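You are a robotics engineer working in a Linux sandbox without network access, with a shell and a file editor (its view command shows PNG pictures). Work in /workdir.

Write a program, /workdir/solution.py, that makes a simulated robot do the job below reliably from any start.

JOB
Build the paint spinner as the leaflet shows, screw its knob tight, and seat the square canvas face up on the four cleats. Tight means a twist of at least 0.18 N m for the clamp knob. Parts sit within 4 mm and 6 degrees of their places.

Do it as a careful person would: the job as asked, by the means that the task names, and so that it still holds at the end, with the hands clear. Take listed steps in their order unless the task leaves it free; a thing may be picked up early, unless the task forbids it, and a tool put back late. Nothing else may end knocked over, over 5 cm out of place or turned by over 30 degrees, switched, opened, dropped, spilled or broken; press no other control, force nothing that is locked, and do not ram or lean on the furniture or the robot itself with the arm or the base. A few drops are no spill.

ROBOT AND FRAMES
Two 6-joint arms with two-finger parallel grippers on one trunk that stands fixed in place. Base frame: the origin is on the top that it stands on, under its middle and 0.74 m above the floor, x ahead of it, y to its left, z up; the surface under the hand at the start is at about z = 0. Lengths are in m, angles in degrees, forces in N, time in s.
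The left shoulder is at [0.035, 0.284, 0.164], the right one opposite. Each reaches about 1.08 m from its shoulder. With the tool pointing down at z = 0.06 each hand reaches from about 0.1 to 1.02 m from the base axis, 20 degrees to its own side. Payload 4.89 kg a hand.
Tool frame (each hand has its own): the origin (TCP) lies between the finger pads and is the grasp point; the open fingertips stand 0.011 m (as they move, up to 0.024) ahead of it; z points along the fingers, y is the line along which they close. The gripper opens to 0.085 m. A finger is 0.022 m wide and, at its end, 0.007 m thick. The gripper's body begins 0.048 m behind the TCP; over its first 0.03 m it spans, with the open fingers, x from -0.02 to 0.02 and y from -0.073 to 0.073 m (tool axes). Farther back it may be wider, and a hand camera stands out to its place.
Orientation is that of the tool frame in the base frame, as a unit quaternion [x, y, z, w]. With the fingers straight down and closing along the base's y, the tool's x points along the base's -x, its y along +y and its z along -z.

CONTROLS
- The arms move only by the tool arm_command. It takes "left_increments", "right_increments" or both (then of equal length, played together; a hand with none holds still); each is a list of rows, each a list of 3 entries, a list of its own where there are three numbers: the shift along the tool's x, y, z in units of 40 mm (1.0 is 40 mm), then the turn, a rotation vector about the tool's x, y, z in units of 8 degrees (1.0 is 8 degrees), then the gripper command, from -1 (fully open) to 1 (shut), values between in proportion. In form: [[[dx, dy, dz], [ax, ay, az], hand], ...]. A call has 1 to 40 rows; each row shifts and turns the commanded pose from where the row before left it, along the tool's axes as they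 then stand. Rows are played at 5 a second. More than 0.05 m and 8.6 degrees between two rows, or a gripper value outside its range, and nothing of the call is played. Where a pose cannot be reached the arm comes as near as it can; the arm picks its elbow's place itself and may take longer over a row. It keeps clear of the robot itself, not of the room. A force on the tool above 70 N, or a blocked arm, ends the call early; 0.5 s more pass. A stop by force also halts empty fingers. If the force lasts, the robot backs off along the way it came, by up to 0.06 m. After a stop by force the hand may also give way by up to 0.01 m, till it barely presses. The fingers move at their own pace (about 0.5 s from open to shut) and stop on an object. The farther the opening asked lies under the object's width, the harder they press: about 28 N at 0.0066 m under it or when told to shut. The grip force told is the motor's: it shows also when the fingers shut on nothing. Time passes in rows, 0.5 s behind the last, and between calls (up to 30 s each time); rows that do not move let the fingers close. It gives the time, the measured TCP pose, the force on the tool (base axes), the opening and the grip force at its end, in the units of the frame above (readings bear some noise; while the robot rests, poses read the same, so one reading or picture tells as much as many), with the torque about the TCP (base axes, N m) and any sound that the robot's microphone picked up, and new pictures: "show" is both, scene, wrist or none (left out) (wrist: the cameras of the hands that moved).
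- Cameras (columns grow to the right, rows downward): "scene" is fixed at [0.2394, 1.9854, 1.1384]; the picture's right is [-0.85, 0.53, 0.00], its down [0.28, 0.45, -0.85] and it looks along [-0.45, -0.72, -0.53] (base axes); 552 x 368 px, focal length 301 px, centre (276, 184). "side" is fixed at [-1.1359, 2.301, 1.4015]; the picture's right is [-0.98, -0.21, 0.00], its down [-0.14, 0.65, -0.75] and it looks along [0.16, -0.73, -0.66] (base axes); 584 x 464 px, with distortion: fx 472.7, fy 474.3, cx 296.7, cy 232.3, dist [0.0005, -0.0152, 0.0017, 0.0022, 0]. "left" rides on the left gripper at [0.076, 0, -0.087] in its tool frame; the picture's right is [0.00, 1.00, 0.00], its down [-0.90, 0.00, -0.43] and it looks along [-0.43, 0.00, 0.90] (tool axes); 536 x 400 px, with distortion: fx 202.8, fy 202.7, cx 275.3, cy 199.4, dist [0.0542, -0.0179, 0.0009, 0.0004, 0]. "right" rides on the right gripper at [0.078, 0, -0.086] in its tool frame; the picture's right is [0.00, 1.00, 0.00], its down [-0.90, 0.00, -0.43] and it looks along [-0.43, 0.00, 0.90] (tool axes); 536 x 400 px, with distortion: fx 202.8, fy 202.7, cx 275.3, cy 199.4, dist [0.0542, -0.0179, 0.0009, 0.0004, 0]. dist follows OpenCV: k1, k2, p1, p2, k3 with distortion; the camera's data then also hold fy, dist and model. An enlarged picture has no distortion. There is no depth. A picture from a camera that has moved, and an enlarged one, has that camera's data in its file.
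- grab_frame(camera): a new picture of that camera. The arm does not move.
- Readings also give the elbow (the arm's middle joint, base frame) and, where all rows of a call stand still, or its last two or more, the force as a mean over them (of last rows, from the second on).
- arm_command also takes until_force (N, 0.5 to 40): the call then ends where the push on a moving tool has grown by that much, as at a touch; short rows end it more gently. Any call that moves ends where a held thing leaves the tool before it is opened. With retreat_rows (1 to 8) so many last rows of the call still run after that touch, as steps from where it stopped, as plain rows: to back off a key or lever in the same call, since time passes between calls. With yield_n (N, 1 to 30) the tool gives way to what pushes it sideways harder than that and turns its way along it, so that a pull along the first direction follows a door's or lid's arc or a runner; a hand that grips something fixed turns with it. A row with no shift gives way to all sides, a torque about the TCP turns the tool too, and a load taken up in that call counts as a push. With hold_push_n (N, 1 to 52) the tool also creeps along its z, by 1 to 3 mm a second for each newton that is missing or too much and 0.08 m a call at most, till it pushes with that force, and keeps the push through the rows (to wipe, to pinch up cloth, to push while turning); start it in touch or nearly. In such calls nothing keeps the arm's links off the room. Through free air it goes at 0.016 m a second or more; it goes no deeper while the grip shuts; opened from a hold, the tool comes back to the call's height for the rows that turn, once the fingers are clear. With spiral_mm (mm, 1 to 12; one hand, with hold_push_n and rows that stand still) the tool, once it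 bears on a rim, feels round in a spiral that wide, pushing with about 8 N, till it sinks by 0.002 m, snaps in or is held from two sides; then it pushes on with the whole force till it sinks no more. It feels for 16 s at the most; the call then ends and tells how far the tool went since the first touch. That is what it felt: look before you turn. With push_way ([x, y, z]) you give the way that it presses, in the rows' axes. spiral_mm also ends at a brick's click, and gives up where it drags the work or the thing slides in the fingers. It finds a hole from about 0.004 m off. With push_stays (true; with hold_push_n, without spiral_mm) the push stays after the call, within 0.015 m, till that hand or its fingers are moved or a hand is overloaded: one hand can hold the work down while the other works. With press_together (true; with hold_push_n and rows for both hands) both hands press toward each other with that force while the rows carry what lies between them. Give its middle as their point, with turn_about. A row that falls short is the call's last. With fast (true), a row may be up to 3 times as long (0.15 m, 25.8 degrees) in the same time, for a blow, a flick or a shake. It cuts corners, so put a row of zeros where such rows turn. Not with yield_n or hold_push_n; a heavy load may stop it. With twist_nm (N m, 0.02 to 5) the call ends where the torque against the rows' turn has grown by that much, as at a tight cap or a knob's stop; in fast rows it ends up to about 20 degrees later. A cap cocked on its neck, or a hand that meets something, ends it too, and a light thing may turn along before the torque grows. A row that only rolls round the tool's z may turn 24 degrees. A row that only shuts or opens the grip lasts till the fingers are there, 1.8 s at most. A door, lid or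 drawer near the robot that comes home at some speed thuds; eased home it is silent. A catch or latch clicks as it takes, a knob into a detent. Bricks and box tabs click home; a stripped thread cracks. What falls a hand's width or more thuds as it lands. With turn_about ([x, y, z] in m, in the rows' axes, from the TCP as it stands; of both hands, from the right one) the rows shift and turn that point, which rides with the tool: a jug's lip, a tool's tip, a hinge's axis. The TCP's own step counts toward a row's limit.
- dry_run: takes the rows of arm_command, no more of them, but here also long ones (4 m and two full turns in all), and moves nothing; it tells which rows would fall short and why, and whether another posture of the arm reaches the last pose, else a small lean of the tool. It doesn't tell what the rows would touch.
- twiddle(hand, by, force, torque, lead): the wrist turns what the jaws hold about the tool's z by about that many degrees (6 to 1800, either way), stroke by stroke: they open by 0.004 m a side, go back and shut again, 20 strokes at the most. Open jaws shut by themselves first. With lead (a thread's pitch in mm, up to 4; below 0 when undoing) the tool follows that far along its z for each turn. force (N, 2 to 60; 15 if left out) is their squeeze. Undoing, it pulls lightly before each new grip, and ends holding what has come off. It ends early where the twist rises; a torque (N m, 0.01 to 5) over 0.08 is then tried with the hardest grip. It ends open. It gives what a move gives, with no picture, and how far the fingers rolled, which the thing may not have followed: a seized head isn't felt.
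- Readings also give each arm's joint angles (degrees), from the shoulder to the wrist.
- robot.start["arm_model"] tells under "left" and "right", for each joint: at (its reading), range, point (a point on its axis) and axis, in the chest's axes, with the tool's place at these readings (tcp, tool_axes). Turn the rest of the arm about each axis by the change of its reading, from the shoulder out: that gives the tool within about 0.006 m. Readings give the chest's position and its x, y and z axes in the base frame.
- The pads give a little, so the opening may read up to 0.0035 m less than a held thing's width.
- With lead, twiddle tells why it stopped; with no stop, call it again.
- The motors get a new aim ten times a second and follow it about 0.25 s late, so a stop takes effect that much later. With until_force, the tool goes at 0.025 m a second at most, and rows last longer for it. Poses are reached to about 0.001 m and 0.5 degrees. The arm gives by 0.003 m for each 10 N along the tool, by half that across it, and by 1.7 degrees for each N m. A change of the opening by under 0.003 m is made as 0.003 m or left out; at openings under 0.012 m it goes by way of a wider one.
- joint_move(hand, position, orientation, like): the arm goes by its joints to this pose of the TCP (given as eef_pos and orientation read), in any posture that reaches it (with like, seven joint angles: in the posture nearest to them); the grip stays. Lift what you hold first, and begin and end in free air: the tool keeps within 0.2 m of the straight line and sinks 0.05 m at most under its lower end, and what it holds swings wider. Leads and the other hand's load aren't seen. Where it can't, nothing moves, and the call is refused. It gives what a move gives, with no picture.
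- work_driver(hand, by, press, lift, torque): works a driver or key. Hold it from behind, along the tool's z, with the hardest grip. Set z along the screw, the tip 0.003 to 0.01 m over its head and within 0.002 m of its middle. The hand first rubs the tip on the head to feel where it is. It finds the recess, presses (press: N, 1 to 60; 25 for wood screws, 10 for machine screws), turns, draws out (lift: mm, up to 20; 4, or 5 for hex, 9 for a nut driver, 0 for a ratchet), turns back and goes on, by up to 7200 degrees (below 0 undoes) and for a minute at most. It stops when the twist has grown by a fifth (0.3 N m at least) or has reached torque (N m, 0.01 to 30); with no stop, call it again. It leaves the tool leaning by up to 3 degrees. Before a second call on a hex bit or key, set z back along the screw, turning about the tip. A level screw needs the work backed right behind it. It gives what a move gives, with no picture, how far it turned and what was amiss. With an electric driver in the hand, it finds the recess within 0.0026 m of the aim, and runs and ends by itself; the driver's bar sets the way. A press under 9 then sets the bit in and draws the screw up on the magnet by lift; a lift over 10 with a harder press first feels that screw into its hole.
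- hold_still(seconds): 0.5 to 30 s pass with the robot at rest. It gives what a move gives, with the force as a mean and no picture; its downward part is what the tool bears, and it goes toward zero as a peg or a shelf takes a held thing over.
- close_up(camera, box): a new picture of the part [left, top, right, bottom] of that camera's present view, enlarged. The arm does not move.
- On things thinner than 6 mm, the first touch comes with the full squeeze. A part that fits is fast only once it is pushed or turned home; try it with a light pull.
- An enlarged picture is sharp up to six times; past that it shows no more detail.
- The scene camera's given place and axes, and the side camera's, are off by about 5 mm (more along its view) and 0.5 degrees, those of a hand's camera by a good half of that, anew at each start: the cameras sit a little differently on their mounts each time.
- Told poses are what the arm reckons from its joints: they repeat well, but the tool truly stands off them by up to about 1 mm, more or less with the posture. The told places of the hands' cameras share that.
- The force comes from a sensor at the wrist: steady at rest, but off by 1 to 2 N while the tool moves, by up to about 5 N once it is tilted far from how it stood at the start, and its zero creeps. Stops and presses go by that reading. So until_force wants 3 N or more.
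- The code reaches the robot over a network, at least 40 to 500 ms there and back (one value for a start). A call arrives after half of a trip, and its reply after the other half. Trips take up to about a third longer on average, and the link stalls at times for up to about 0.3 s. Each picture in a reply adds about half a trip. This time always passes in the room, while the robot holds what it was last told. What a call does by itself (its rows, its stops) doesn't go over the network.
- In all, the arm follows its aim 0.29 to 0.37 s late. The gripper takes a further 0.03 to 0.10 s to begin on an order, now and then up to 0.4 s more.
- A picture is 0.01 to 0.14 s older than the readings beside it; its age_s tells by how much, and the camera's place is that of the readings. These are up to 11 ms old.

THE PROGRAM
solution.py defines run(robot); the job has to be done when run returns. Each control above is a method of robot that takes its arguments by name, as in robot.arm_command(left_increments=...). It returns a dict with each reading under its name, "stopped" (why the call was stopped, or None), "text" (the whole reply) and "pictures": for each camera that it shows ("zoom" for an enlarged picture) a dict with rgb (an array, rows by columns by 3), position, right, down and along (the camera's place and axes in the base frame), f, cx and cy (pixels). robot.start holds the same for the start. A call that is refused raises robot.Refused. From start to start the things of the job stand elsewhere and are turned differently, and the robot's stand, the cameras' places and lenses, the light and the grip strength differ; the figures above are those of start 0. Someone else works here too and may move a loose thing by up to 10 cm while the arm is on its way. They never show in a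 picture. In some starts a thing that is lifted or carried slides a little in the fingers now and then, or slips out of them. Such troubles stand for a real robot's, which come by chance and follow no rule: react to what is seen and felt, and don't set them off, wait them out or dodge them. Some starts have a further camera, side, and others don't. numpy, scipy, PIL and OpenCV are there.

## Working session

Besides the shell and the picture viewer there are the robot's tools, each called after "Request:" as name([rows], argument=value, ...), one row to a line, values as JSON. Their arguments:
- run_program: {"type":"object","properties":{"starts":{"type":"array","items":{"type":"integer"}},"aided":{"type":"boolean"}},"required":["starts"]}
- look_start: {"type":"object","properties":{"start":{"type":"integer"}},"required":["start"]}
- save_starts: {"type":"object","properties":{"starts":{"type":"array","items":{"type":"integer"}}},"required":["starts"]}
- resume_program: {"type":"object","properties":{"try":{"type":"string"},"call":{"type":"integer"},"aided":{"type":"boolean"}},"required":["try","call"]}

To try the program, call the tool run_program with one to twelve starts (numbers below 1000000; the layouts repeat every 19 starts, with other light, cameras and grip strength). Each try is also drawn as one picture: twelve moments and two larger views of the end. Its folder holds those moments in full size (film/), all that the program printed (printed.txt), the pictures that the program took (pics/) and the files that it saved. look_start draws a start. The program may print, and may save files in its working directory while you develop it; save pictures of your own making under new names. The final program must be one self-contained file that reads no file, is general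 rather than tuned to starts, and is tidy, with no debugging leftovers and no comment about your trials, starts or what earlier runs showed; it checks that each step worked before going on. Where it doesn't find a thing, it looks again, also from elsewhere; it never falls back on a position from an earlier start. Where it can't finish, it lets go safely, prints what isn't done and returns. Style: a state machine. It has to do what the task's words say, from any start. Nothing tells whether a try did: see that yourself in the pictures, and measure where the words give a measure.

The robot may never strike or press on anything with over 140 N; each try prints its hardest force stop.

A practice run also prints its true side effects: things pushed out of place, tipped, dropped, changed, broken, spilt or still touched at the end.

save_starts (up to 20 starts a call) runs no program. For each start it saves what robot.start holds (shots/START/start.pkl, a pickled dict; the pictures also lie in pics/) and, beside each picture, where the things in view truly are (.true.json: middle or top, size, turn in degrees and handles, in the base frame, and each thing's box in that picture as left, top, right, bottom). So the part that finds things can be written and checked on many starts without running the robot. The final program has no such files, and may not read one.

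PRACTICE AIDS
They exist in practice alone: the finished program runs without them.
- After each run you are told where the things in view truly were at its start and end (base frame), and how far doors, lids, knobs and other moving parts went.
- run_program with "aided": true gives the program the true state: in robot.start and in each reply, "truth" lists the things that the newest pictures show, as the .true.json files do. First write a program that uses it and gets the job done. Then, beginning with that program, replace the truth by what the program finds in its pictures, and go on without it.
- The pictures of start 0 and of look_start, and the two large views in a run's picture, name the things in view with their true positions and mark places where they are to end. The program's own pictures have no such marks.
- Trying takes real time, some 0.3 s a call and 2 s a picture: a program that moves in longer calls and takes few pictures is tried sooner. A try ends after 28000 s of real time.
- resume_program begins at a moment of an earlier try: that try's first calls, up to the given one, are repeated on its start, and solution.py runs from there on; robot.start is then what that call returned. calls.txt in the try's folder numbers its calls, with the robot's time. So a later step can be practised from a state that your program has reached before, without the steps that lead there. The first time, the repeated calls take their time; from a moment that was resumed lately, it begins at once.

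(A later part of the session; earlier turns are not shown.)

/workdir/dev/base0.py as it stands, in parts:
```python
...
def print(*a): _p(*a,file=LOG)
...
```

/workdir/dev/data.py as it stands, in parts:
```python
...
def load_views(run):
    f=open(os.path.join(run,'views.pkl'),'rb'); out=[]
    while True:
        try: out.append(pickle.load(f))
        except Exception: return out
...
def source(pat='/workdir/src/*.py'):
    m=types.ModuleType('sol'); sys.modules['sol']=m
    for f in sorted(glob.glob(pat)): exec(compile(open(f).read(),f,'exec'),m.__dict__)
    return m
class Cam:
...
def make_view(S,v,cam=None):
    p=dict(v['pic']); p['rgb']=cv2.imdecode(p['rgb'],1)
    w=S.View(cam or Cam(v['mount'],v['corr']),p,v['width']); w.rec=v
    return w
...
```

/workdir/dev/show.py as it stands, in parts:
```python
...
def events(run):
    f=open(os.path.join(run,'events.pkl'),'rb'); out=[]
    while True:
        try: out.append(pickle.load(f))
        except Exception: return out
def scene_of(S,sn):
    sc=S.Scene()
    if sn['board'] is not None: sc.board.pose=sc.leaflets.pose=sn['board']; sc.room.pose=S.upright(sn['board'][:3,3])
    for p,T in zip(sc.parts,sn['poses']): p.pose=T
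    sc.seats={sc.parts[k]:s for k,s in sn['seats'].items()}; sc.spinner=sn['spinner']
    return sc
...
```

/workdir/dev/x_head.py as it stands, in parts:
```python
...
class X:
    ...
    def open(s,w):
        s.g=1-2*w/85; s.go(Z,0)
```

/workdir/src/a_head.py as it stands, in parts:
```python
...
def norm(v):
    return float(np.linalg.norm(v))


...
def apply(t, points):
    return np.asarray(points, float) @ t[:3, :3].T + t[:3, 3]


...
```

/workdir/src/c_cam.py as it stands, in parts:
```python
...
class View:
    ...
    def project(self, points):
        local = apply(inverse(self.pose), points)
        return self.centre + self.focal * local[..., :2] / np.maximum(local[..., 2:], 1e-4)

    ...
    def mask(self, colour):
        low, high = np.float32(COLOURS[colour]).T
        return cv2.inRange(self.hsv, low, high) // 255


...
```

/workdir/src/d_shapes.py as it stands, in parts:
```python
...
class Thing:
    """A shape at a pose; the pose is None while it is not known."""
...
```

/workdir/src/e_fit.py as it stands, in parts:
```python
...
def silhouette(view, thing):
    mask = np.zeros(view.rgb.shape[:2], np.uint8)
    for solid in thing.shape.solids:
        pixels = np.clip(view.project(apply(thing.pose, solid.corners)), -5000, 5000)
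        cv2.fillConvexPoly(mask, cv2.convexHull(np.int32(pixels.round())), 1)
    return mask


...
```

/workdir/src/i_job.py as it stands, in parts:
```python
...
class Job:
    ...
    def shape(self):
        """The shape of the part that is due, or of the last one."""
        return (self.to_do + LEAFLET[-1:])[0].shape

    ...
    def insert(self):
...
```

View /tmp/m.png

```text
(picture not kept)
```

```bash
cd /workdir && cat src/c_cam.py src/f_scene.py
```

```text
# ----------------------------------------------------------------------------------------- cameras

ANY_HUE = (-60, 300)
COLOURS = {                         # ranges of hue, saturation and value
    "red": ((-20, 18), (0.47, 1), (0.1, 1)), "teal": ((135, 196), (0.2, 1), (0.08, 1)),
    "blue": ((198, 228), (0.16, 0.7), (0.1, 0.65)), "yellow": ((39, 62), (0.6, 1), (0.3, 1)),
    "wood": ((24, 43), (0.29, 0.6), (0.2, 1)), "brass": ((33, 65), (0.27, 1), (0.12, 1)),
    "white": (ANY_HUE, (0, 0.28), (0.4, 1)), "grey": (ANY_HUE, (0, 0.3), (0.2, 1)),
    "black": (ANY_HUE, (0, 0.36), (0, 0.58))}
BACKDROPS = np.log([(1.048, 0.911), (1.202, 0.707)])    # red and blue against green, of the table and of the board


def contrast(rgb, blur):
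    """How brightness and colour change across and down a picture, in units of its own grain."""
    tones = cv2.GaussianBlur(np.log(np.float32(rgb) + 12), (0, 0), blur)
    tones = cv2.transform(tones, blur * np.array([[0.3, 0.4, 0.3], [1, -1, 0], [0.4, 0.4, -0.8]]))
    across, down = (cv2.Scharr(tones, -1, dx, 1 - dx) / 12.8 for dx in (1, 0))
    grain = float(1.5 * np.sqrt(np.percentile((across[::3, ::3] ** 2 + down[::3, ::3] ** 2).sum(2), 35)) + 0.02)
    return across / grain, down / grain


def edge_directions(across, down):
    """Cosine and sine of twice each edge's direction; they fade where there is no edge."""
    doubled = np.dstack([(across ** 2 - down ** 2).sum(2), 2 * (across * down).sum(2)])
    return doubled / ((across ** 2 + down ** 2).sum(2, keepdims=True) + 12)


def told_pose(picture):
    axes = np.column_stack([picture["right"], picture["down"], picture["along"]])
    return pose(picture["position"], Rotation.from_matrix(axes).as_matrix())


class View:
    """An enlarged, undistorted picture of a hand camera, with the hand's state when it was taken."""

    def __init__(self, camera, picture, opening, load=()):
        self.camera = camera
        self.rgb = np.ascontiguousarray(picture["rgb"], np.uint8)
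        self.focal, self.centre = picture["f"], np.array([picture["cx"], picture["cy"]]) - 0.5
        self.told = told_pose(picture)
        self.tool = self.told @ inverse(camera.mount)
        self.fingers = fingers_at(self.tool, opening - 1.5 * MM)
        self.load = list(load)
        self._slopes = {}

    @property
    def pose(self):
        return self.told @ self.camera.correction

    @property
    def eye(self):
        return self.pose[:3, 3]

    def project(self, points):
        local = apply(inverse(self.pose), points)
        return self.centre + self.focal * local[..., :2] / np.maximum(local[..., 2:], 1e-4)

    def on_level(self, pixels, z):
        """Where the rays through these pixels meet the level plane at height z."""
        flat = (np.asarray(pixels, float) - self.centre) / self.focal
        rays = np.concatenate([flat, np.ones_like(flat[..., :1])], -1) @ self.pose[:3, :3].T
        return self.eye + rays * (z - self.eye[2]) / np.minimum(rays[..., 2:], -1e-3)

    def inside(self, pixels, border=2):
        size = np.array(self.rgb.shape[1::-1])
        return np.all((pixels > border) & (pixels < size - 1 - border), axis=-1)

    def pixel_size(self, point):
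        return max(apply(inverse(self.pose), point)[2], 0.03) / self.focal

    def slopes(self, blur):
        level = int(np.clip(round(2 * np.log2(blur)), 0, 5))
        if level not in self._slopes:
            self._slopes[level] = contrast(self.rgb, 2 ** (level / 2))
        return self._slopes[level]

    def hsv(self):
        balanced = np.float32(np.minimum(self.rgb * self.camera.gains / 255, 1))
        hsv = cv2.cvtColor(cv2.GaussianBlur(balanced, (0, 0), 0.9), cv2.COLOR_RGB2HSV)
        hsv[..., 0] = (hsv[..., 0] + 60) % 360 - 60
        return hsv

    def rings(self):
        return ring_hints(self)

    def mask(self, colour):
        low, high = np.float32(COLOURS[colour]).T
        return cv2.inRange(self.hsv, low, high) // 255


class Camera:
    """A hand camera; `correction` is how it truly sits on its mount, and `gains` undo its colour cast."""

    def __init__(self, arm, picture):
        self.arm = arm
        self.mount = inverse(arm.tool) @ told_pose(picture)
        self.correction, self.gains = np.eye(4), np.ones(3)
        self.size = np.array(picture["rgb"].shape[1::-1])
        self.focal, self.centre = picture["f"], np.array([picture["cx"], picture["cy"]])
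        self.radial = np.asarray(picture.get("dist", (0, 0)))[:2]

    def balance(self, views):
        """Sets the gains so that the table and the board show in their own colours in its wide views."""
        casts = np.array(list(itertools.product(np.linspace(-0.2, 0.2, 41), repeat=2)))
        support = np.ones((len(BACKDROPS), len(casts)))
        for view in views:
            if view.camera is self:
                levels = np.log(cv2.blur(view.rgb, (8, 8))[::12, ::12].reshape(-1, 3) + 0.5)
                tints = levels[:, ::2] - levels[:, 1:2]
                support += [np.exp(-(cdist(casts + backdrop, tints) / 0.03) ** 2).sum(1) for backdrop in BACKDROPS]
        odds = np.sqrt(support).sum(0) * np.exp(-(casts ** 2).sum(1) / 0.2)
        self.gains = np.insert(np.exp(-casts[odds.argmax()]), 1, 1)

    def _enlarge(self, middle, share):
        half = self.size * np.clip(share, 1 / 6, 0.98) / 2
        middle = np.clip(middle, half, self.size - half)
        box = [int(round(v)) for v in (*(middle - half), *(middle + half))]
        arm = self.arm
        picture = arm.rig.call("close_up", camera=arm.name, box=box)["pictures"]["zoom"]
        return View(self, picture, arm.width, [Thing(arm.load.shape, arm.load.pose)] if arm.load else ())

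    def look_at(self, points, margin=0.008):
        """A view that just takes in these points and a margin around them."""
        local = apply(inverse(self.arm.tool @ self.mount @ self.correction), np.atleast_2d(points))
        depth = np.maximum(local[:, 2:], 0.03)
        flat = local[:, :2] / depth
        r2 = np.minimum((flat ** 2).sum(1, keepdims=True), 2.5)
        pixels = self.centre + self.focal * flat * (1 + self.radial[0] * r2 + self.radial[1] * r2 ** 2)
        pad = self.focal * margin / depth
        low, high = np.clip((pixels - pad).min(0), 0, self.size), np.clip((pixels + pad).max(0), 0, self.size)
        return self._enlarge((low + high) / 2, ((high - low) / self.size).max())

    def look_wide(self):
        """A view of the widest stretch that the fingers leave free."""
        return self._enlarge(np.array([self.centre[0], 0]), 0.58)



# ------------------------------------------------------------------------------------ finding things

RINGS, ARMS = (BEARING, WASHER, KNOB), (LOWER_ARM, UPPER_ARM)
WHEELS = (BEARING, KNOB)            # thick enough to come to rest on their rims
LIKELY = 0.38                       # the least merit of a sighting
PLAN_CELL = 1.25 * MM
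STRAY_CANVAS = (                    # its orientation and the height of its middle: flat, and else on an edge
    [(turn((0, 0, yaw)), height) for yaw in range(0, 90, 6) for height in (0.025, 0.11)],
    [(turn((0, 0, yaw)) @ turn((tilt, 0, 0)), 0.015 + 0.07 * np.sin(np.radians(tilt)))
     for yaw in range(0, 360, 10) for tilt in (25, 45, 68, 90)])


def level_grid(xs, ys, cell, z):
    x, y = np.meshgrid(np.arange(*xs, cell), np.arange(*ys, cell))
    return np.dstack([x, y, np.full_like(x, z)])


def ground_plan(view):
    """The places of a level grid at the height of small parts, and how the view's edges run there."""
    rows, columns = view.rgb.shape[:2]
    seen = view.on_level([(0, 0), (columns, 0), (0, rows), (columns, rows)], 0.018)
    low, high = np.maximum(seen.min(0), view.eye - 0.4), np.minimum(seen.max(0), view.eye + 0.4)
    grid = level_grid((low[0], high[0]), (low[1], high[1]), PLAN_CELL, 0.018)
    level = cv2.remap(view.rgb, np.float32(view.project(grid)), None, cv2.INTER_LINEAR, borderMode=cv2.BORDER_REPLICATE)
    return grid, edge_directions(*contrast(level, 1.0))


def peaks(grid, score, least):
    """The places at which the score is highest, the best first."""
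    highest = (score == cv2.dilate(score, np.ones((21, 21)))) & (score > least)
    return grid[highest][np.argsort(-score[highest])]


def ring_hints(view):
    """Places where a disc of about the size of the bearing, washer and knob has a hole."""
    grid, runs = ground_plan(view)
    u, v = np.meshgrid(*[np.arange(-18, 19)] * 2)
    score = 1.0
    for radius, spread in ((16.3, 1.8), (5.5, 2.2)):
        band = np.exp(-((np.hypot(u, v) * PLAN_CELL / MM - radius) / spread) ** 2)
        kernel = band / band.sum() * np.exp(2j * np.arctan2(v, u))
        match = cv2.filter2D(runs[..., 0], -1, kernel.real) + cv2.filter2D(runs[..., 1], -1, kernel.imag)
        score = score * np.maximum(match, 0) ** (2 / 3 if radius > 10 else 1 / 3)
    return [(place, 0.0) for place in peaks(grid, score, 0.2)[:6]]


def specks(view):
    """Places where anything of about that size stands out from the ground."""
    grid, runs = ground_plan(view)
    within, around = (cv2.GaussianBlur(np.linalg.norm(runs, axis=2), (0, 0), spread) for spread in (7, 16))
    return peaks(grid, within - 1.3 * around, 0.04)


def blob_hints(view, shape, mask):
    """Places and headings of the patches of a mask that are big enough to be this shape."""
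    count, labels, stats, _ = cv2.connectedComponentsWithStats(cv2.morphologyEx(mask, cv2.MORPH_OPEN, np.ones((3, 3))))
    hints = []
    for label in np.flatnonzero(stats[1:, cv2.CC_STAT_AREA] > 60) + 1:
        places = view.on_level(np.argwhere(labels == label)[:, ::-1], 0.03 if shape.height > 0.03 else 0.018)
        area = len(places) * view.pixel_size(places.mean(0)) ** 2
        if 0.2 < area / min(4 * shape.radius * shape.height, 2.5 * shape.radius ** 2):
            middle, sides, angle = cv2.minAreaRect(np.float32(places[:, :2]))
            hints.append((np.r_[middle, places[0, 2]], angle + 90 * (sides[0] < sides[1])))
    return hints


def bright_strips(view):
    """A mask of what is white, narrow, and brighter than what lies beside it."""
    blue = cv2.GaussianBlur(np.float32(view.rgb[..., 2]), (0, 0), 1)
    size = int(0.045 / view.pixel_size(view.on_level(view.centre, 0)))
    strips = (blue > 1.17 * cv2.morphologyEx(blue, cv2.MORPH_OPEN, np.ones((size, size)))) & (view.hsv[..., 2] > 0.6)
    return strips * view.mask("white")


def around(tilt, spins=(0,), step=10):
    """Orientations that lean by this much to every side, each with these turns about its own axis."""
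    return [turn((0, 0, a)) @ turn((0, tilt, 0)) @ turn((0, 0, b)) for a in range(0, 360, step) for b in spins]


def ways_to_lie(shape, yaw, uneven, astray):
    """Lists of the orientations in which a part can rest, the likeliest list first."""
    def along(*rolls):
        return [turn((0, 0, yaw + d)) @ turn((roll, 0, 0)) for roll in rolls for d in np.arange(-3, 3.1, 0.75)]

    standing = [turn((0, 0, a)) for a in np.arange(0, shape.symmetry or 1, 7.5)]
    if shape is CLEAT:
        return [standing + around(80), around(139) + (around(62) + around(98)) * uneven]
    if shape is HUB:
        return [standing, around(60, (0, 30, 60)), around(90, (0, 30, 60)) + around(140, (0, 45))]
    if shape in ARMS:
        return [along(0), along(-90, 90)]
    if shape is CANVAS:
        return [along(90)]
    leaning, upside_down = around(16, step=45) + around(27, step=30), around(180, step=360)
    return ([standing] + [leaning] * (uneven and shape is not FOOT)
            + [around(90, step=15) + upside_down * (shape is KNOB)] * (astray and shape in WHEELS))


def slid_along(view, shape, place, screens):
    """The likeliest poses along an arm's own line, where its row of holes fits in more than one way."""
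    slid = [place @ pose((slide * MM, 0, 0)) for slide in range(-114, 115, 6)]
    return search(view, shape, sorted(slid, key=lambda other: norm(other - place)), 0.004, screens, keep=4)


def edge_up(place):
    """Of the four poses that the square canvas may be given, the one whose y points up most."""
    return max(quarter_turns(place), key=lambda turned: turned[2, 1])


def right_way_round(views, shape, place, screens):
    """The pose of the canvas or the knob, turned over if what marks its back shows on the other side."""
    def back_shows(side):
        slants = {view: angle_between(view.eye - side[:3, 3], -side[:3, 2]) for view in views
                  if view.inside(view.project(side[:3, 3]))}
        facing = [view for view in sorted(slants, key=slants.get)[:2] if slants[view] < 78]
        return Fit(facing, BACKS[shape], side, (0.001, 0.001, 0.001, 0, 0, 0), screens).share if facing else 0.3

    return max(place, turned_over(shape, place), key=back_shows)


class Scene:
    """What is known of the things on the table."""

    def __init__(self):
        self.board, self.leaflets, self.room = (Thing(shape) for shape in (BOARD, LEAFLETS, ROOM))
        self.mast = Thing(MAST, np.eye(4))
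        self.parts = [Thing(shape) for shape in (FOOT, BEARING, HUB, LOWER_ARM, UPPER_ARM, WASHER, KNOB,
                                                 CLEAT, CLEAT, CLEAT, CLEAT, CANVAS)]
        self.foot, self.bearing, self.hub, self.lower, self.upper, self.washer, self.knob = self.parts[:7]
        self.cleats, self.canvas = self.parts[7:11], self.parts[11]
        self.spinner = None         # under the middle of the foot, with x along the lower arm
        self.lost = False           # whether the spinner has to be looked for anew
        self.astray = set()         # the shapes of parts that have gone missing, and may lie any way up
        self.strays = []            # cleats seen on the table while the canvas hides which ones are built in
        self.parks = {}             # for each arm, the postures in which it can wait
        self.balks = []             # postures that the robot would not take, each with that of the other arm
        self.seats = {self.foot: np.eye(4)}     # the parts that are built in, with their poses in the spinner

    @property
    def top(self):
        """The middle of the spinner at the height of its cleats."""
        return self.spinner[:3, 3] + 0.1 * UP

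    @property
    def covered(self):
        """Whether the canvas is over the spinner."""
        return self.canvas.pose is not None and norm((self.canvas.pose - self.spinner)[:2, 3]) < 0.035

    @property
    def buried(self):
        """Whether the canvas lies on the spinner without being seated."""
        canvas = self.canvas
        return (canvas in self.known(*self.seats) and (is_face_up(canvas.pose) or is_face_down(canvas.pose))
                and canvas.corners[:, 2].max() > 0.075 and norm(canvas.middle - self.top) < 0.2)

    def find_board(self, views):
        grid = level_grid((0.0, 0.8), (-0.8, 0.8), 2.5 * MM, BOARD_SIZE[2])
        wood = np.uint8(sum(sample(view.mask("wood"), view.project(grid)) for view in views) > 0)
        wood = cv2.morphologyEx(wood, cv2.MORPH_CLOSE, np.ones((3, 3)))
        wood = cv2.morphologyEx(wood, cv2.MORPH_OPEN, np.ones((9, 9)))
        best = (0, None)
        for yaw in np.arange(-20, 20.1, 1.0):
            outline = apply(upright((0, 0, 0), yaw), BOARD.solids[0].corners)[:, :2] / (2.5 * MM) + 200
            kernel = cv2.fillConvexPoly(np.zeros((401, 401), np.float32), cv2.convexHull(np.int32(outline.round())), 1)
            cover = cv2.filter2D(np.float32(wood), -1, kernel / kernel.sum(), borderType=cv2.BORDER_CONSTANT)
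            if cover.max() > best[0]:
                best = cover.max(), upright(grid[cover > cover.max() - 0.002].mean(0) * (1, 1, 0), yaw)
        if best[0] < 0.6:
            raise Trouble("the board was not found")
        fit = Fit(views, BOARD, best[1], (0.02, 0.02, 0, 0, 0, 3), reach=12 * MM)
        self.board.pose = self.leaflets.pose = fit.pose
        self.room.pose = upright(fit.pose[:3, 3])

    def off_board(self, points):
        """How far each point lies outside the board's outline; it is negative inside."""
        return (np.abs(apply(inverse(self.board.pose), points)[..., :2]) - BOARD_SIZE[:2] / 2).max(-1)

    def off_foot(self, points):
        """How far each point lies outside the foot's rim; it is negative inside."""
        middle = (np.inf, 0) if self.foot.pose is None else self.foot.pose[:2, 3]
        return np.linalg.norm(points[..., :2] - middle, axis=-1) - 0.0675

    def resting(self, shape, rotation, middle):
        """The pose of a part with its middle over this point, let down onto the table, the board or the foot."""
        place = pose(middle - rotation @ shape.middle, rotation)
        corners = apply(place, shape.corners)
        ground = BOARD_SIZE[2] * (self.off_board(corners) < 0)
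        if shape is not FOOT:
            ground += np.interp(self.off_foot(corners), (-0.0375, 0), (0.019, 0.007), right=0)
        if shape is WASHER and norm((apply(self.board.pose, WASHER_STAND) - middle)[:2]) < 0.012:
            ground = WASHER_STAND[2]
        return shifted(place, UP * (ground - corners[:, 2]).max())

    def seen_resting(self, view, shape, rotation, point):
        """The resting pose in which a part's middle shows where this point does."""
        height = apply(self.resting(shape, rotation, point), shape.middle)[2]
        return self.resting(shape, rotation, view.on_level(view.project(point), height))

    def is_uneven(self, point, things):
        """Whether a part that lies here may lean on the board's edge, the foot, a peg or one of these things."""
        props = min(thing.distance([(*point[:2], 0.018)])[0] for thing in (Thing(PEGS, self.board.pose), *things))
        return bool(min(abs(self.off_board(point)), self.off_foot(point), props) < 0.022)

    def is_over_table(self, point):
        return self.room.distance([(*point[:2], -0.04)])[0] < 0

    def open_to_view(self, view, point, screens, margin=-2 * MM):
        """Whether the point lies over the table, well within the view, and behind nothing."""
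        return (view.inside(view.project(point), 12) and self.is_over_table(point)
                and not any(screen.hides([point], view.eye, margin)[0] for screen in screens)
                and not self.leaflets.hides([view.on_level(view.project(point), 0.0)], view.eye)[0])

    def examine(self, view, shape, place, yaw, reach, screens=()):
        """How well the shape, resting near this place, explains the view, and its pose there."""
        def fitted(guess):
            loose = 1.0 if tilt_of(guess) > 1 and shape is not CANVAS else 0.1
            fit = Fit([view], shape, guess, (0.003, 0.003, 0.002 * loose, 4 * loose, 4 * loose, 6), screens)
            mirrors_the_ground = shape is BEARING and tilt_of(guess) > 45
            return fit.share if mirrors_the_ground else merit(view, shape, fit, screens), fit.pose

        def likeliest(rotations):
            guesses = [self.seen_resting(view, shape, rotation, place) for rotation in rotations]
            return max(map(fitted, search(view, shape, guesses, reach, screens, keep=3)), key=first)

        best, doubt, astray = (0.0, None), 0.55 if shape in ARMS else 0.92, shape in self.astray
        for rank, rotations in enumerate(ways_to_lie(shape, yaw, self.is_uneven(place, screens), astray)):
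            if best[0] > (0.9 if shape in RINGS else 0.62):
                break
            value, found = likeliest(rotations)
            if shape in ARMS:
                value, found = max((value, found), *map(fitted, slid_along(view, shape, found, screens)), key=first)
            if shape is KNOB and astray:
                found = likeliest([right_way_round([view], shape, found, screens)[:3, :3]])[1]
            best = max(best, (doubt ** rank * value, found), key=first)
        return best

    def sightings(self, view, shape):
        """The merits and poses of whatever looks like this shape in a wide view."""
        if shape in RINGS:
            hints = view.rings
        else:
            hints = blob_hints(view, shape, bright_strips(view) if shape is LOWER_ARM else view.mask(shape.colour))
        screens = [part for part in self.known() if part is self.canvas or part in self.seats]
        reach = 0.006 if shape in RINGS else 0.6 * shape.radius
        found = [self.examine(view, shape, place, yaw, reach, screens) for place, yaw in hints
                 if self.open_to_view(view, place, screens)]
        return [sighting for sighting in found if sighting[0] > LIKELY]

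    def find_canvas(self, views):
        """Looks for the canvas in its rack, and failing that wherever it may have fallen."""
        guess, best = self.board.pose @ RACK, (0.6, None)
        for view in views:
            if view.inside(view.project(apply(guess, CANVAS.middle))):
                fit = Fit([view], CANVAS, search(view, CANVAS, [guess], 0.04)[0], (0.003, 0.003, 0.001, 1, 2, 2))
                best = max(best, (merit(view, CANVAS, fit), fit.pose), key=first)
        self.canvas.pose = self.find_stray_canvas(views) if best[1] is None else best[1]

    def could_hold_canvas(self, place):
        """Whether a canvas so placed is over the table, outside the leaflets, and borne by table or spinner."""
        canvas = Thing(CANVAS, place)
        borne = canvas.corners[:, 2].min() < 0.035 or self.off_foot(canvas.middle) < 0.16
        return borne and self.is_over_table(canvas.middle) and self.leaflets.distance([canvas.middle])[0] > 0

    def find_stray_canvas(self, views):
        """The pose of the canvas lying, leaning or standing anywhere on the table, or None."""
        screens, leeway, best = self.known(self.canvas), (0.01, 0.01, 0.02, 8, 8, 5), (0.5, None)
        for ways in STRAY_CANVAS:
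            found = []
            for view, column, row in itertools.product(views, (0.15, 0.38, 0.62, 0.85), (0.2, 0.5, 0.8)):
                pixel = np.array([column, row]) * view.rgb.shape[1::-1]
                guesses = [pose(view.on_level(pixel, height) - way @ CANVAS.middle, way) for way, height in ways]
                for guess in search(view, CANVAS, guesses, 0.07, screens, keep=2):
                    fit = Fit([view], CANVAS, guess, leeway, screens, reach=9 * MM)
                    if self.could_hold_canvas(fit.pose):
                        found.append((merit(view, CANVAS, fit, screens), fit.pose))
            for value, place in sorted(found, key=first)[-8:]:
                seeing = [view for view in views if view.inside(view.project(apply(place, CANVAS.corners))).any()]
                if seeing:
                    fit = Fit(seeing, CANVAS, place, leeway, screens, reach=6 * MM)
                    best = max(best, (min(fit.share, value), fit.pose), key=first)
            if best[0] > 0.65:
                break
        return None if best[1] is None else edge_up(right_way_round(views, CANVAS, best[1], screens))

    def find_on_rim(self, views, shape):
        """The pose in which several views show a ring on its rim, clear of all that is known, or None."""
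        screens, found, best = self.known() + [self.mast, Thing(PEGS, self.board.pose)], [], (0.47, None)
        leeway = (0.003, 0.003, 0.001, 1, 1, 10)
        for view in views:
            for place in specks(view):
                if self.open_to_view(view, place, screens, 0.006):
                    guesses = [self.seen_resting(view, shape, rotation, place) for rotation in around(90, step=20)]
                    fit = Fit([view], shape, search(view, shape, guesses, 0.009)[0], leeway)
                    found.append((fit.share, fit.pose))
        for _, place in sorted(found, key=first)[-40:]:
            middle = apply(place, shape.middle)
            seeing = [view for view in views if self.open_to_view(view, middle, screens + [view.fingers], 0.01)]
            if len(seeing) > 1:
                fit = Fit(seeing, shape, place, leeway, reach=3 * MM)
                best = max(best, (fit.share, fit.pose), key=first)
        return best[1]

    def find(self, views, wanted):
        """Gives the wanted parts the poses at which the views show them best, or None."""
        for part in wanted:
            part.pose = None
        if self.canvas in wanted:
            self.find_canvas(views)
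        ranked = []
        for shape in {part.shape for part in wanted} - {CANVAS}:
            found = [(value, Thing(shape, place)) for view in views for value, place in self.sightings(view, shape)]
            for value, thing in found:
                agreeing = [v for v, other in found if other is not thing and norm(other.middle - thing.middle) < 0.012]
                ranked.append((value + 0.5 * max(agreeing + [0.7 * value]), thing))
        for value, thing in sorted(ranked, key=lambda pair: -pair[0]):
            others = self.known() + [Thing(BUSHES, self.board.pose)]
            taken = any(other.distance([thing.middle])[0] < 0.004 for other in others)
            waiting = [part for part in wanted if part.shape is thing.shape and part.pose is None]
            if waiting and not taken and (thing.shape not in RINGS or value > 0.9):
                waiting[0].pose = thing.pose

    def take_stock(self, views, held):
        """Looks for the spinner, if it is lost, and for all loose parts; tells whether all were found."""
        if self.lost:
            for part in self.seats:
                part.pose = None
            self.find(views, [self.foot])
            self.lost = self.foot.pose is None
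            if not self.lost:
                self.spinner = upright(self.foot.pose[:3, 3], yaw_of(self.spinner))
            self.place_spinner(self.spinner)
        self.find(views, [part for part in self.parts if part not in self.seats and part not in held])
        for part in self.parts:
            if part.pose is None and part.shape in self.astray.intersection(WHEELS):
                part.pose = self.find_on_rim(views, part.shape)
        self.strays = [Thing(CLEAT, place) for view in views if self.buried for _, place in self.sightings(view, CLEAT)]
        return len(self.known()) == len(self.parts) and not self.lost

    def spare_places(self, part, attitude, choice=1):
        """Poses in which the part, in this attitude, can be laid down at so many of the board's freest spots."""
        spots = apply(self.board.pose, level_grid((-0.11, 0.06), (-0.34, 0.35), 0.02, 0.03).reshape(-1, 3))
        skins = [apply(thing.pose, thing.shape.skin) for thing in self.known(part) + self.strays]
        others = np.vstack([apply(self.board.pose, PEGS.corners)] + skins)[:, :2]
        room = np.minimum(cdist(spots[:, :2], others).min(1), 0.12)
        spots = spots[np.argsort(0.1 * np.hypot(spots[:, 0] - 0.33, spots[:, 1]) - room)[:3 * choice:3]]
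        places = [self.resting(part.shape, turn((0, 0, yaw)) @ attitude, spot)
                  for spot in spots for yaw in range(0, 360, 20)]
        return [place for place in places if cdist(apply(place, part.shape.skin)[:, :2], others).min() > 0.01]

    def known(self, *but):
        return [part for part in self.parts if part.pose is not None and part not in but]

    def obstacles(self, *but):
        fixtures = (self.room, self.mast, self.board, self.leaflets)
        return [thing for thing in fixtures if thing.pose is not None] + self.known(*but)

    def freest_yaw(self):
        """How to turn the cross so that it hangs least over the parts that are still to be fetched."""
        def crowding(yaw, parts):
            ends = np.array([self.spinner[:3, 3] + r * heading(yaw) for r in (-0.12, -0.08, 0.08, 0.12)])
            gaps = [cdist(ends[:, :2], apply(part.pose, part.shape.skin)[:, :2]).min() for part in parts]
            return sum(np.exp(-gap / 0.025) for gap in gaps)

        def cost(yaw):
            return (abs(wrap(yaw - 45, 90)) / 2000 + crowding(yaw, self.known(*earlier))
                    + crowding(yaw + 90, self.known(self.upper, *earlier)))

        earlier = (self.hub, self.lower, *self.seats)
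        return min(range(0, 180, 5), key=cost)

    def build_in(self, part, seat):
        self.seats[part], part.pose = seat, self.spinner @ seat

    def place_spinner(self, place):
        self.spinner = place
        for part, seat in self.seats.items():
            part.pose = place @ seat
```

```bash
cd /workdir && export OMP_NUM_THREADS=1 OPENBLAS_NUM_THREADS=1 && cat > dev/t_colour.py <<'EOF'
"""python3 dev/t_colour.py 0|1: colour share of the recorded seat checks"""
import sys,types; sys.path.insert(0,'/workdir/dev')
from show import *
S=source(); cv2.setNumThreads(1); out=[]
runs=sorted(os.path.dirname(f) for f in glob.glob('/workdir/runs/0[3-9]*/views.pkl'))[int(sys.argv[1])::2]
for run in runs:
    try: R=load_views(run); E=events(run)
    except Exception: continue
    for e in [e for e in E if e['kind']=='is_seated'][:34]:
        try:
            rec=R[e['v0']]; sc=scene_of(S,e['before']); part=sc.parts[e['part']]
            cam=Cam(rec['mount'],rec['corr']); cam.gains=e['before']['arms'][rec['hand']]['gains']
            v=make_view(S,rec,cam); mid=np.array(v.rgb.shape[1::-1])/2
        except Exception as x: continue
        steps=[s for s in S.LEAFLET if s.shape is part.shape and (part is not sc.knob or (s is S.TIGHTENING)==(part in sc.seats))]
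        st=min(steps,key=lambda s:S.norm(v.project(S.apply(sc.spinner@s.seat,part.shape.middle))-mid))
        place=sc.spinner@st.seat
        area=S.silhouette(v,S.Thing(part.shape,place)); area[S.silhouette(v,v.fingers)>0]=0
        col=(area&v.mask(part.shape.colour)).sum()/max(area.sum(),1); blue=(area&v.mask('blue')).sum()/max(area.sum(),1)
        P=e['after']['poses'][e['part']]
        out.append((run[-11:],e['v0'],part.name,bool(e['result']),e['share'],col,blue,None if P is None else (P[2,3]-place[2,3])*1e3))
pickle.dump(out,open('/tmp/col%s.pkl'%sys.argv[1],'wb'))
EOF
(python3 dev/t_colour.py 0 & python3 dev/t_colour.py 1; wait); python3 - <<'EOF'
import pickle,numpy as np
o=pickle.load(open('/tmp/col0.pkl','rb'))+pickle.load(open('/tmp/col1.pkl','rb'))
for n in ('bearing','hub','lower arm','upper arm','washer','knob','cleat','canvas'):
    for r in (True,False):
        L=[x for x in o if x[2]==n and x[3]==r]
        if not L: continue
        A=np.array([x[4:7] for x in L]); z=np.array([x[7] for x in L if x[7] is not None] or [0])
        print(n,r,len(L),'share',np.percentile(A[:,0],[0,2,50,98,100]).round(2),'col',np.percentile(A[:,1],[0,2,50,98,100]).round(2),'blue',np.percentile(A[:,2],[0,50,98,100]).round(2),'dz',np.percentile(z,[0,2,50,98,100]).round(1))
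for x in o:
    if x[2]=='bearing' and (x[5]<0.6 or x[4]<0.7): print(x)
EOF
```

```text
bearing True 15 share [0.46 0.56 0.88 0.93 0.93] col [0.21 0.36 0.91 0.95 0.96] blue [0.05 0.09 0.67 0.86] dz [-0.5 -0.3  0.9  2.3  2.3]
hub True 15 share [0.44 0.52 0.77 0.82 0.82] col [0.91 0.91 0.93 0.96 0.96] blue [0.   0.01 0.03 0.03] dz [-3.5 -2.8 -0.   0.5  0.5]
lower arm True 15 share [0.71 0.72 0.78 0.85 0.85] col [0.86 0.86 0.88 0.91 0.92] blue [0.01 0.01 0.02 0.02] dz [0.5 0.6 1.4 2.4 2.5]
lower arm False 1 share [0.12 0.12 0.12 0.12 0.12] col [0.14 0.14 0.14 0.14 0.14] blue [0.36 0.36 0.36 0.36] dz [0. 0. 0. 0. 0.]
upper arm True 15 share [0.65 0.67 0.79 0.86 0.86] col [0.88 0.88 0.89 0.9  0.9 ] blue [0.01 0.01 0.01 0.01] dz [-0.4 -0.2  1.5  2.5  2.6]
upper arm False 5 share [0.05 0.05 0.07 0.15 0.15] col [0. 0. 0. 0. 0.] blue [0.23 0.24 0.36 0.37] dz [0. 0. 0. 0. 0.]
washer True 14 share [0.78 0.78 0.82 0.88 0.89] col [0.85 0.86 0.88 0.89 0.89] blue [0. 0. 0. 0.] dz [-2.8 -2.1  0.7  1.3  1.3]
washer False 2 share [0.11 0.11 0.14 0.17 0.17] col [0.71 0.71 0.72 0.72 0.72] blue [0. 0. 0. 0.] dz [0. 0. 0. 0. 0.]
knob True 26 share [0.75 0.76 0.79 0.86 0.87] col [0.9  0.91 0.95 0.98 0.98] blue [0.   0.   0.   0.01] dz [-2.3 -2.3  0.3  1.2  1.3]
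cleat True 89 share [0.76 0.77 0.83 0.9  0.91] col [0.86 0.88 0.94 0.98 0.99] blue [0.   0.   0.01 0.04] dz [-3.6 -2.5 -0.1  1.3  1.5]
cleat False 33 share [0.04 0.04 0.13 0.21 0.22] col [0.   0.   0.   0.24 0.34] blue [0.   0.   0.26 0.26] dz [0. 0. 0. 0. 0.]
canvas True 21 share [0.78 0.8  0.89 0.96 0.96] col [0.79 0.86 0.99 1.   1.  ] blue [0. 0. 0. 0.] dz [0. 0. 0. 0. 0.]
canvas False 1 share [0.16 0.16 0.16 0.16 0.16] col [0.14 0.14 0.14 0.14 0.14] blue [0.16 0.16 0.16 0.16] dz [0. 0. 0. 0. 0.]
('92_start114', 22, 'bearing', True, 0.4620168021244491, np.float64(0.20988397077782553), np.float64(0.8581005586592179), np.float64(1.3283603554763852))
```

```bash
cd /workdir && sed -n 1,150p runs/091_start114/calls.txt | awk '{printf "%s %s %s | ", $1,$2,substr($4,1,1)} END {print ""}'; cat > /tmp/probe.py <<'EOF'
def run(robot):
    s = robot.start
    print(s.get("stopped"), {k: s[k] for k in s if k.endswith(("eef_pos", "contact_force", "width")) or k == "time_s"})
EOF
cp /tmp/probe.py solution.py
```

```text
1 2.0 a | 2 4.1 a | 3 5.2 a | 4 6.7 a | 5 6.9 c | 6 8.9 a | 7 9.2 c | 8 12.2 a | 9 12.4 c | 10 14.8 a | 11 15.0 c | 12 18.2 a | 13 19.3 a | 14 20.8 a | 15 21.0 c | 16 23.0 a | 17 23.2 c | 18 26.5 a | 19 26.7 c | 20 29.1 a | 21 29.3 c | 22 32.6 a | 23 38.5 a | 24 38.7 c | 25 43.2 a | 26 43.4 c | 27 45.2 a | 28 45.5 c | 29 49.9 a | 30 50.2 c | 31 54.6 a | 32 54.9 c | 33 56.8 a | 34 57.0 c | 35 61.7 a | 36 65.6 a | 37 65.8 c | 38 70.0 a | 39 70.3 c | 40 72.1 a | 41 72.3 c | 42 76.8 a | 43 77.1 c | 44 81.5 a | 45 81.7 c | 46 83.6 a | 47 83.8 c | 48 100.3 a | 49 107.6 a | 50 112.3 a | 51 112.5 c | 52 114.2 a | 53 115.6 a | 54 117.1 a | 55 120.0 a | 56 122.0 a | 57 124.5 a | 58 124.7 c | 59 128.2 a | 60 128.4 c | 61 128.8 c | 62 130.8 a | 63 132.3 a | 64 133.4 a | 65 137.8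 a | 66 138.8 a | 67 141.3 a | 68 141.6 c | 69 141.9 c | 70 144.1 a | 71 153.0 a | 72 155.0 a | 73 161.9 a | 74 162.1 c | 75 163.8 a | 76 165.3 a | 77 169.8 a | 78 171.8 a | 79 175.8 a | 80 176.1 c | 81 180.0 a | 82 180.2 c | 83 180.5 c | 84 182.8 a | 85 184.3 a | 86 185.8 a | 87 186.9 a | 88 190.4 a | 89 191.7 a | 90 193.9 a | 91 194.2 c | 92 194.5 c | 93 196.0 a | 94 201.1 a | 95 208.4 a | 96 208.6 c | 97 211.4 a | 98 211.7 c | 99 213.6 a | 100 216.3 a | 101 216.5 c | 102 218.6 a | 103 221.7 a | 104 223.0 a | 105 225.7 a | 106 225.9 c | 107 231.5 a | 108 233.0 a | 109 233.2 c | 110 234.8 a | 111 235.1 c | 112 237.1 a | 113 238.6 a | 114 240.2 a | 115 241.2 a | 116 245.3 a | 117 246.6 a | 118 248.9 a | 119 249.2 c | 120 249.6 c | 121 251.2 a | 122 256.0 a | 123 256.2 c | 124 258.0 a | 125 261.1 a | 126 262.8 a | 127 265.5 a | 128 265.7 c | 129 269.6 a | 130 269.9 c | 131 270.3 c | 132 272.3 a | 133 273.9 a | 134 274.9 a | 135 279.0 a | 136 280.3 a | 137 282.7 a | 138 282.9 c | 139 283.2 c | 140 285.1 a | 141 288.0 a | 142 291.8 a | 143 292.2 c | 144 293.9 a | 145 296.8 a | 146 298.8 a | 147 301.3 a | 148 301.5 c | 149 305.2 a | 150 305.4 c | 
```

Request:
resume_program(try="091_start114", call=194)

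```text
start 114: the program ran to its end; ended at 553 s after 0 calls; force stops 1, the hardest at 81 N; side effects: none; picture: runs/093_start114/film.png
truly, at the start (base frame, m): spinner foot middle [0.404, -0.049, 0.037], turned 136.0 degrees; thrust bearing middle [0.301, 0.145, 0.014], turned 17.0 degrees; spinner hub middle [0.239, 0.3, 0.039], turned 38.0 degrees; lower arm middle [0.484, 0.207, 0.015], turned -96.0 degrees; upper arm middle [0.405, 0.23, 0.015], turned -90.0 degrees; canvas cleat middle [0.491, -0.198, 0.033], turned 113.0 degrees; canvas cleat middle [0.381, -0.429, 0.033], turned 124.0 degrees; canvas cleat middle [0.387, -0.306, 0.033], turned -112.0 degrees; square canvas middle [0.44, -0.285, 0.085], turned -90.0 degrees; spinner leaflet middle [0.63, -0.035, 0.133], turned -90.0 degrees; mailer leaflet middle [0.624, 0.485, 0.133], turned -90.0 degrees; spinner board middle [0.355, -0.035, 0.017], turned -90.0 degrees
truly, at the end (base frame, m): spinner foot middle [0.404, -0.049, 0.037], turned 136.0 degrees; thrust bearing middle [0.404, -0.05, 0.038], turned 28.0 degrees; spinner hub middle [0.404, -0.049, 0.073], turned -27.0 degrees; lower arm middle [0.403, -0.049, 0.081], turned -26.0 degrees; upper arm middle [0.404, -0.049, 0.081], turned -117.0 degrees; brass washer middle [0.403, -0.049, 0.089], turned -83.0 degrees; canvas cleat middle [0.491, -0.198, 0.033], turned 113.0 degrees; canvas cleat middle [0.381, -0.429, 0.033], turned 124.0 degrees; canvas cleat middle [0.302, -0.416, 0.021], turned 157.0 degrees; canvas cleat middle [0.387, -0.306, 0.033], turned -112.0 degrees; square canvas middle [0.44, -0.285, 0.085], turned -90.0 degrees; clamp knob middle [0.404, -0.049, 0.099], turned -42.0 degrees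; spinner board middle [0.355, -0.035, 0.017], turned -90.0 degrees; spinner leaflet middle [0.63, -0.035, 0.133], turned -90.0 degrees; swipe tray middle [0.38, -0.035, -0.324], turned -90.0 degrees
None {'time_s': 552.7, 'left_eef_pos': [0.4046, -0.0503, 0.1191], 'left_contact_force': [0.1, 1.0, 0.6], 'left_width': 0.0482, 'right_eef_pos': [0.2928, 0.0026, 0.0927], 'right_contact_force': [0.1, -1.3, -0.9], 'right_width': 0.0284}
```

Request:
resume_program(try="091_start114", call=104)

```text
start 114: the program ran to its end; ended at 223 s after 0 calls; force stops 1, the hardest at 81 N; side effects: sp lower is still touched; picture: runs/094_start114/film.png
truly, at the start (base frame, m): spinner foot middle [0.404, -0.049, 0.037], turned 136.0 degrees; thrust bearing middle [0.301, 0.145, 0.014], turned 17.0 degrees; spinner hub middle [0.239, 0.3, 0.039], turned 38.0 degrees; lower arm middle [0.484, 0.207, 0.015], turned -96.0 degrees; upper arm middle [0.405, 0.23, 0.015], turned -90.0 degrees; canvas cleat middle [0.491, -0.198, 0.033], turned 113.0 degrees; canvas cleat middle [0.381, -0.429, 0.033], turned 124.0 degrees; canvas cleat middle [0.387, -0.306, 0.033], turned -112.0 degrees; square canvas middle [0.44, -0.285, 0.085], turned -90.0 degrees; spinner leaflet middle [0.63, -0.035, 0.133], turned -90.0 degrees; mailer leaflet middle [0.624, 0.485, 0.133], turned -90.0 degrees; spinner board middle [0.355, -0.035, 0.017], turned -90.0 degrees
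truly, at the end (base frame, m): spinner foot middle [0.404, -0.049, 0.037], turned 136.0 degrees; thrust bearing middle [0.404, -0.049, 0.038], turned 28.0 degrees; spinner hub middle [0.404, -0.049, 0.073], turned -25.0 degrees; lower arm middle [0.454, 0.261, 0.015], turned -97.0 degrees; upper arm middle [0.405, 0.23, 0.015], turned -90.0 degrees; brass washer middle [0.245, -0.215, 0.019], turned -90.0 degrees; canvas cleat middle [0.491, -0.198, 0.033], turned 113.0 degrees; canvas cleat middle [0.381, -0.429, 0.033], turned 124.0 degrees; canvas cleat middle [0.302, -0.416, 0.021], turned 157.0 degrees; canvas cleat middle [0.387, -0.306, 0.033], turned -112.0 degrees; square canvas middle [0.44, -0.285, 0.085], turned -90.0 degrees; mailer leaflet middle [0.624, 0.485, 0.133], turned -90.0 degrees; spinner board middle [0.355, -0.035, 0.017], turned -90.0 degrees; spinner leaflet middle [0.63, -0.035, 0.133], turned -90.0 degrees; split cup leaflet middle [0.44, 0.524, -0.237], turned 0.0 degrees; small blank canvas middle [0.35, 0.27, -0.34], turned 0.0 degrees
None {'time_s': 223.0, 'left_eef_pos': [0.4592, 0.3037, 0.0345], 'left_contact_force': [0.4, 0.2, 0.3], 'left_width': 0.022, 'right_eef_pos': [0.363, -0.4144, 0.5233], 'right_contact_force': [0.6, 0.0, -0.1], 'right_width': 0.0684}
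```

Request:
resume_program(try="091_start114", call=56)

```text
start 114: the program ran to its end; ended at 122 s after 0 calls; force stops 0; side effects: sp bearing is still touched; picture: runs/095_start114/film.png
truly, at the start (base frame, m): spinner foot middle [0.404, -0.049, 0.037], turned 136.0 degrees; thrust bearing middle [0.301, 0.145, 0.014], turned 17.0 degrees; spinner hub middle [0.239, 0.3, 0.039], turned 38.0 degrees; lower arm middle [0.484, 0.207, 0.015], turned -96.0 degrees; upper arm middle [0.405, 0.23, 0.015], turned -90.0 degrees; canvas cleat middle [0.491, -0.198, 0.033], turned 113.0 degrees; canvas cleat middle [0.381, -0.429, 0.033], turned 124.0 degrees; canvas cleat middle [0.387, -0.306, 0.033], turned -112.0 degrees; square canvas middle [0.44, -0.285, 0.085], turned -90.0 degrees; spinner leaflet middle [0.63, -0.035, 0.133], turned -90.0 degrees; mailer leaflet middle [0.624, 0.485, 0.133], turned -90.0 degrees; spinner board middle [0.355, -0.035, 0.017], turned -90.0 degrees
truly, at the end (base frame, m): spinner foot middle [0.404, -0.049, 0.037], turned 136.0 degrees; thrust bearing middle [0.302, 0.145, 0.014], turned 31.0 degrees; spinner hub middle [0.239, 0.3, 0.039], turned 38.0 degrees; lower arm middle [0.484, 0.207, 0.015], turned -96.0 degrees; upper arm middle [0.405, 0.23, 0.015], turned -90.0 degrees; brass washer middle [0.245, -0.215, 0.019], turned -90.0 degrees; canvas cleat middle [0.491, -0.198, 0.033], turned 113.0 degrees; canvas cleat middle [0.381, -0.429, 0.033], turned 124.0 degrees; canvas cleat middle [0.302, -0.416, 0.021], turned 157.0 degrees; canvas cleat middle [0.387, -0.306, 0.033], turned -112.0 degrees; square canvas middle [0.44, -0.285, 0.085], turned -90.0 degrees; spinner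 board middle [0.355, -0.035, 0.017], turned -90.0 degrees; spinner leaflet middle [0.63, -0.035, 0.133], turned -90.0 degrees; small blank canvas middle [0.35, 0.27, -0.34], turned 0.0 degrees; swipe tray middle [0.38, -0.035, -0.324], turned -90.0 degrees; swipe board middle [0.395, -0.035, -0.331], turned -90.0 degrees
None {'time_s': 122.0, 'left_eef_pos': [0.3013, 0.1452, 0.0351], 'left_contact_force': [0.4, 0.0, 0.5], 'left_width': 0.0295, 'right_eef_pos': [0.3639, -0.4139, 0.5241], 'right_contact_force': [0.3, 0.1, 0.2], 'right_width': 0.0853}
```

Request:
resume_program(try="091_start114", call=88)

```text
start 114: the program ran to its end; ended at 191 s after 0 calls; force stops 0; side effects: sp hub is still touched; picture: runs/096_start114/film.png
truly, at the start (base frame, m): spinner foot middle [0.404, -0.049, 0.037], turned 136.0 degrees; thrust bearing middle [0.301, 0.145, 0.014], turned 17.0 degrees; spinner hub middle [0.239, 0.3, 0.039], turned 38.0 degrees; lower arm middle [0.484, 0.207, 0.015], turned -96.0 degrees; upper arm middle [0.405, 0.23, 0.015], turned -90.0 degrees; canvas cleat middle [0.491, -0.198, 0.033], turned 113.0 degrees; canvas cleat middle [0.381, -0.429, 0.033], turned 124.0 degrees; canvas cleat middle [0.387, -0.306, 0.033], turned -112.0 degrees; square canvas middle [0.44, -0.285, 0.085], turned -90.0 degrees; spinner leaflet middle [0.63, -0.035, 0.133], turned -90.0 degrees; mailer leaflet middle [0.624, 0.485, 0.133], turned -90.0 degrees; spinner board middle [0.355, -0.035, 0.017], turned -90.0 degrees
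truly, at the end (base frame, m): spinner foot middle [0.404, -0.049, 0.037], turned 136.0 degrees; thrust bearing middle [0.404, -0.049, 0.038], turned 28.0 degrees; spinner hub middle [0.404, -0.049, 0.073], turned -25.0 degrees; lower arm middle [0.484, 0.207, 0.015], turned -96.0 degrees; upper arm middle [0.405, 0.23, 0.015], turned -90.0 degrees; canvas cleat middle [0.491, -0.198, 0.033], turned 113.0 degrees; square canvas middle [0.44, -0.285, 0.085], turned -90.0 degrees; spinner board middle [0.355, -0.035, 0.017], turned -90.0 degrees; spinner leaflet middle [0.63, -0.035, 0.133], turned -90.0 degrees; swipe tray middle [0.38, -0.035, -0.324], turned -90.0 degrees; swipe board middle [0.395, -0.035, -0.331], turned -90.0 degrees
None {'time_s': 190.6, 'left_eef_pos': [0.1457, 0.6243, 0.6596], 'left_contact_force': [0.8, -0.2, 0.3], 'left_width': 0.0396, 'right_eef_pos': [0.4033, -0.0489, 0.0838], 'right_contact_force': [0.9, -0.3, 0.4], 'right_width': 0.058}
```

Request:
resume_program(try="091_start114", call=103)

```text
start 114: the program ran to its end; ended at 222 s after 0 calls; force stops 0; side effects: none; picture: runs/097_start114/film.png
truly, at the start (base frame, m): spinner foot middle [0.404, -0.049, 0.037], turned 136.0 degrees; thrust bearing middle [0.301, 0.145, 0.014], turned 17.0 degrees; spinner hub middle [0.239, 0.3, 0.039], turned 38.0 degrees; lower arm middle [0.484, 0.207, 0.015], turned -96.0 degrees; upper arm middle [0.405, 0.23, 0.015], turned -90.0 degrees; canvas cleat middle [0.491, -0.198, 0.033], turned 113.0 degrees; canvas cleat middle [0.381, -0.429, 0.033], turned 124.0 degrees; canvas cleat middle [0.387, -0.306, 0.033], turned -112.0 degrees; square canvas middle [0.44, -0.285, 0.085], turned -90.0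 degrees; spinner leaflet middle [0.63, -0.035, 0.133], turned -90.0 degrees; mailer leaflet middle [0.624, 0.485, 0.133], turned -90.0 degrees; spinner board middle [0.355, -0.035, 0.017], turned -90.0 degrees
truly, at the end (base frame, m): spinner foot middle [0.404, -0.049, 0.037], turned 136.0 degrees; thrust bearing middle [0.404, -0.049, 0.038], turned 28.0 degrees; spinner hub middle [0.404, -0.049, 0.073], turned -25.0 degrees; lower arm middle [0.454, 0.261, 0.015], turned -95.0 degrees; upper arm middle [0.405, 0.23, 0.015], turned -90.0 degrees; brass washer middle [0.245, -0.215, 0.019], turned -90.0 degrees; canvas cleat middle [0.491, -0.198, 0.033], turned 113.0 degrees; canvas cleat middle [0.381, -0.429, 0.033], turned 124.0 degrees; canvas cleat middle [0.302, -0.416, 0.021], turned 157.0 degrees; canvas cleat middle [0.387, -0.306, 0.033], turned -112.0 degrees; square canvas middle [0.44, -0.285, 0.085], turned -90.0 degrees; mailer leaflet middle [0.624, 0.485, 0.133], turned -90.0 degrees; spinner board middle [0.355, -0.035, 0.017], turned -90.0 degrees; spinner leaflet middle [0.63, -0.035, 0.133], turned -90.0 degrees; split cup leaflet middle [0.44, 0.524, -0.237], turned 0.0 degrees; small blank canvas middle [0.35, 0.27, -0.34], turned 0.0 degrees
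None {'time_s': 221.9, 'left_eef_pos': [0.4586, 0.3038, 0.0341], 'left_contact_force': [0.8, -0.3, 0.2], 'left_width': 0.0396, 'right_eef_pos': [0.3608, -0.4137, 0.5238], 'right_contact_force': [0.5, -0.2, -0.3], 'right_width': 0.0684}
```

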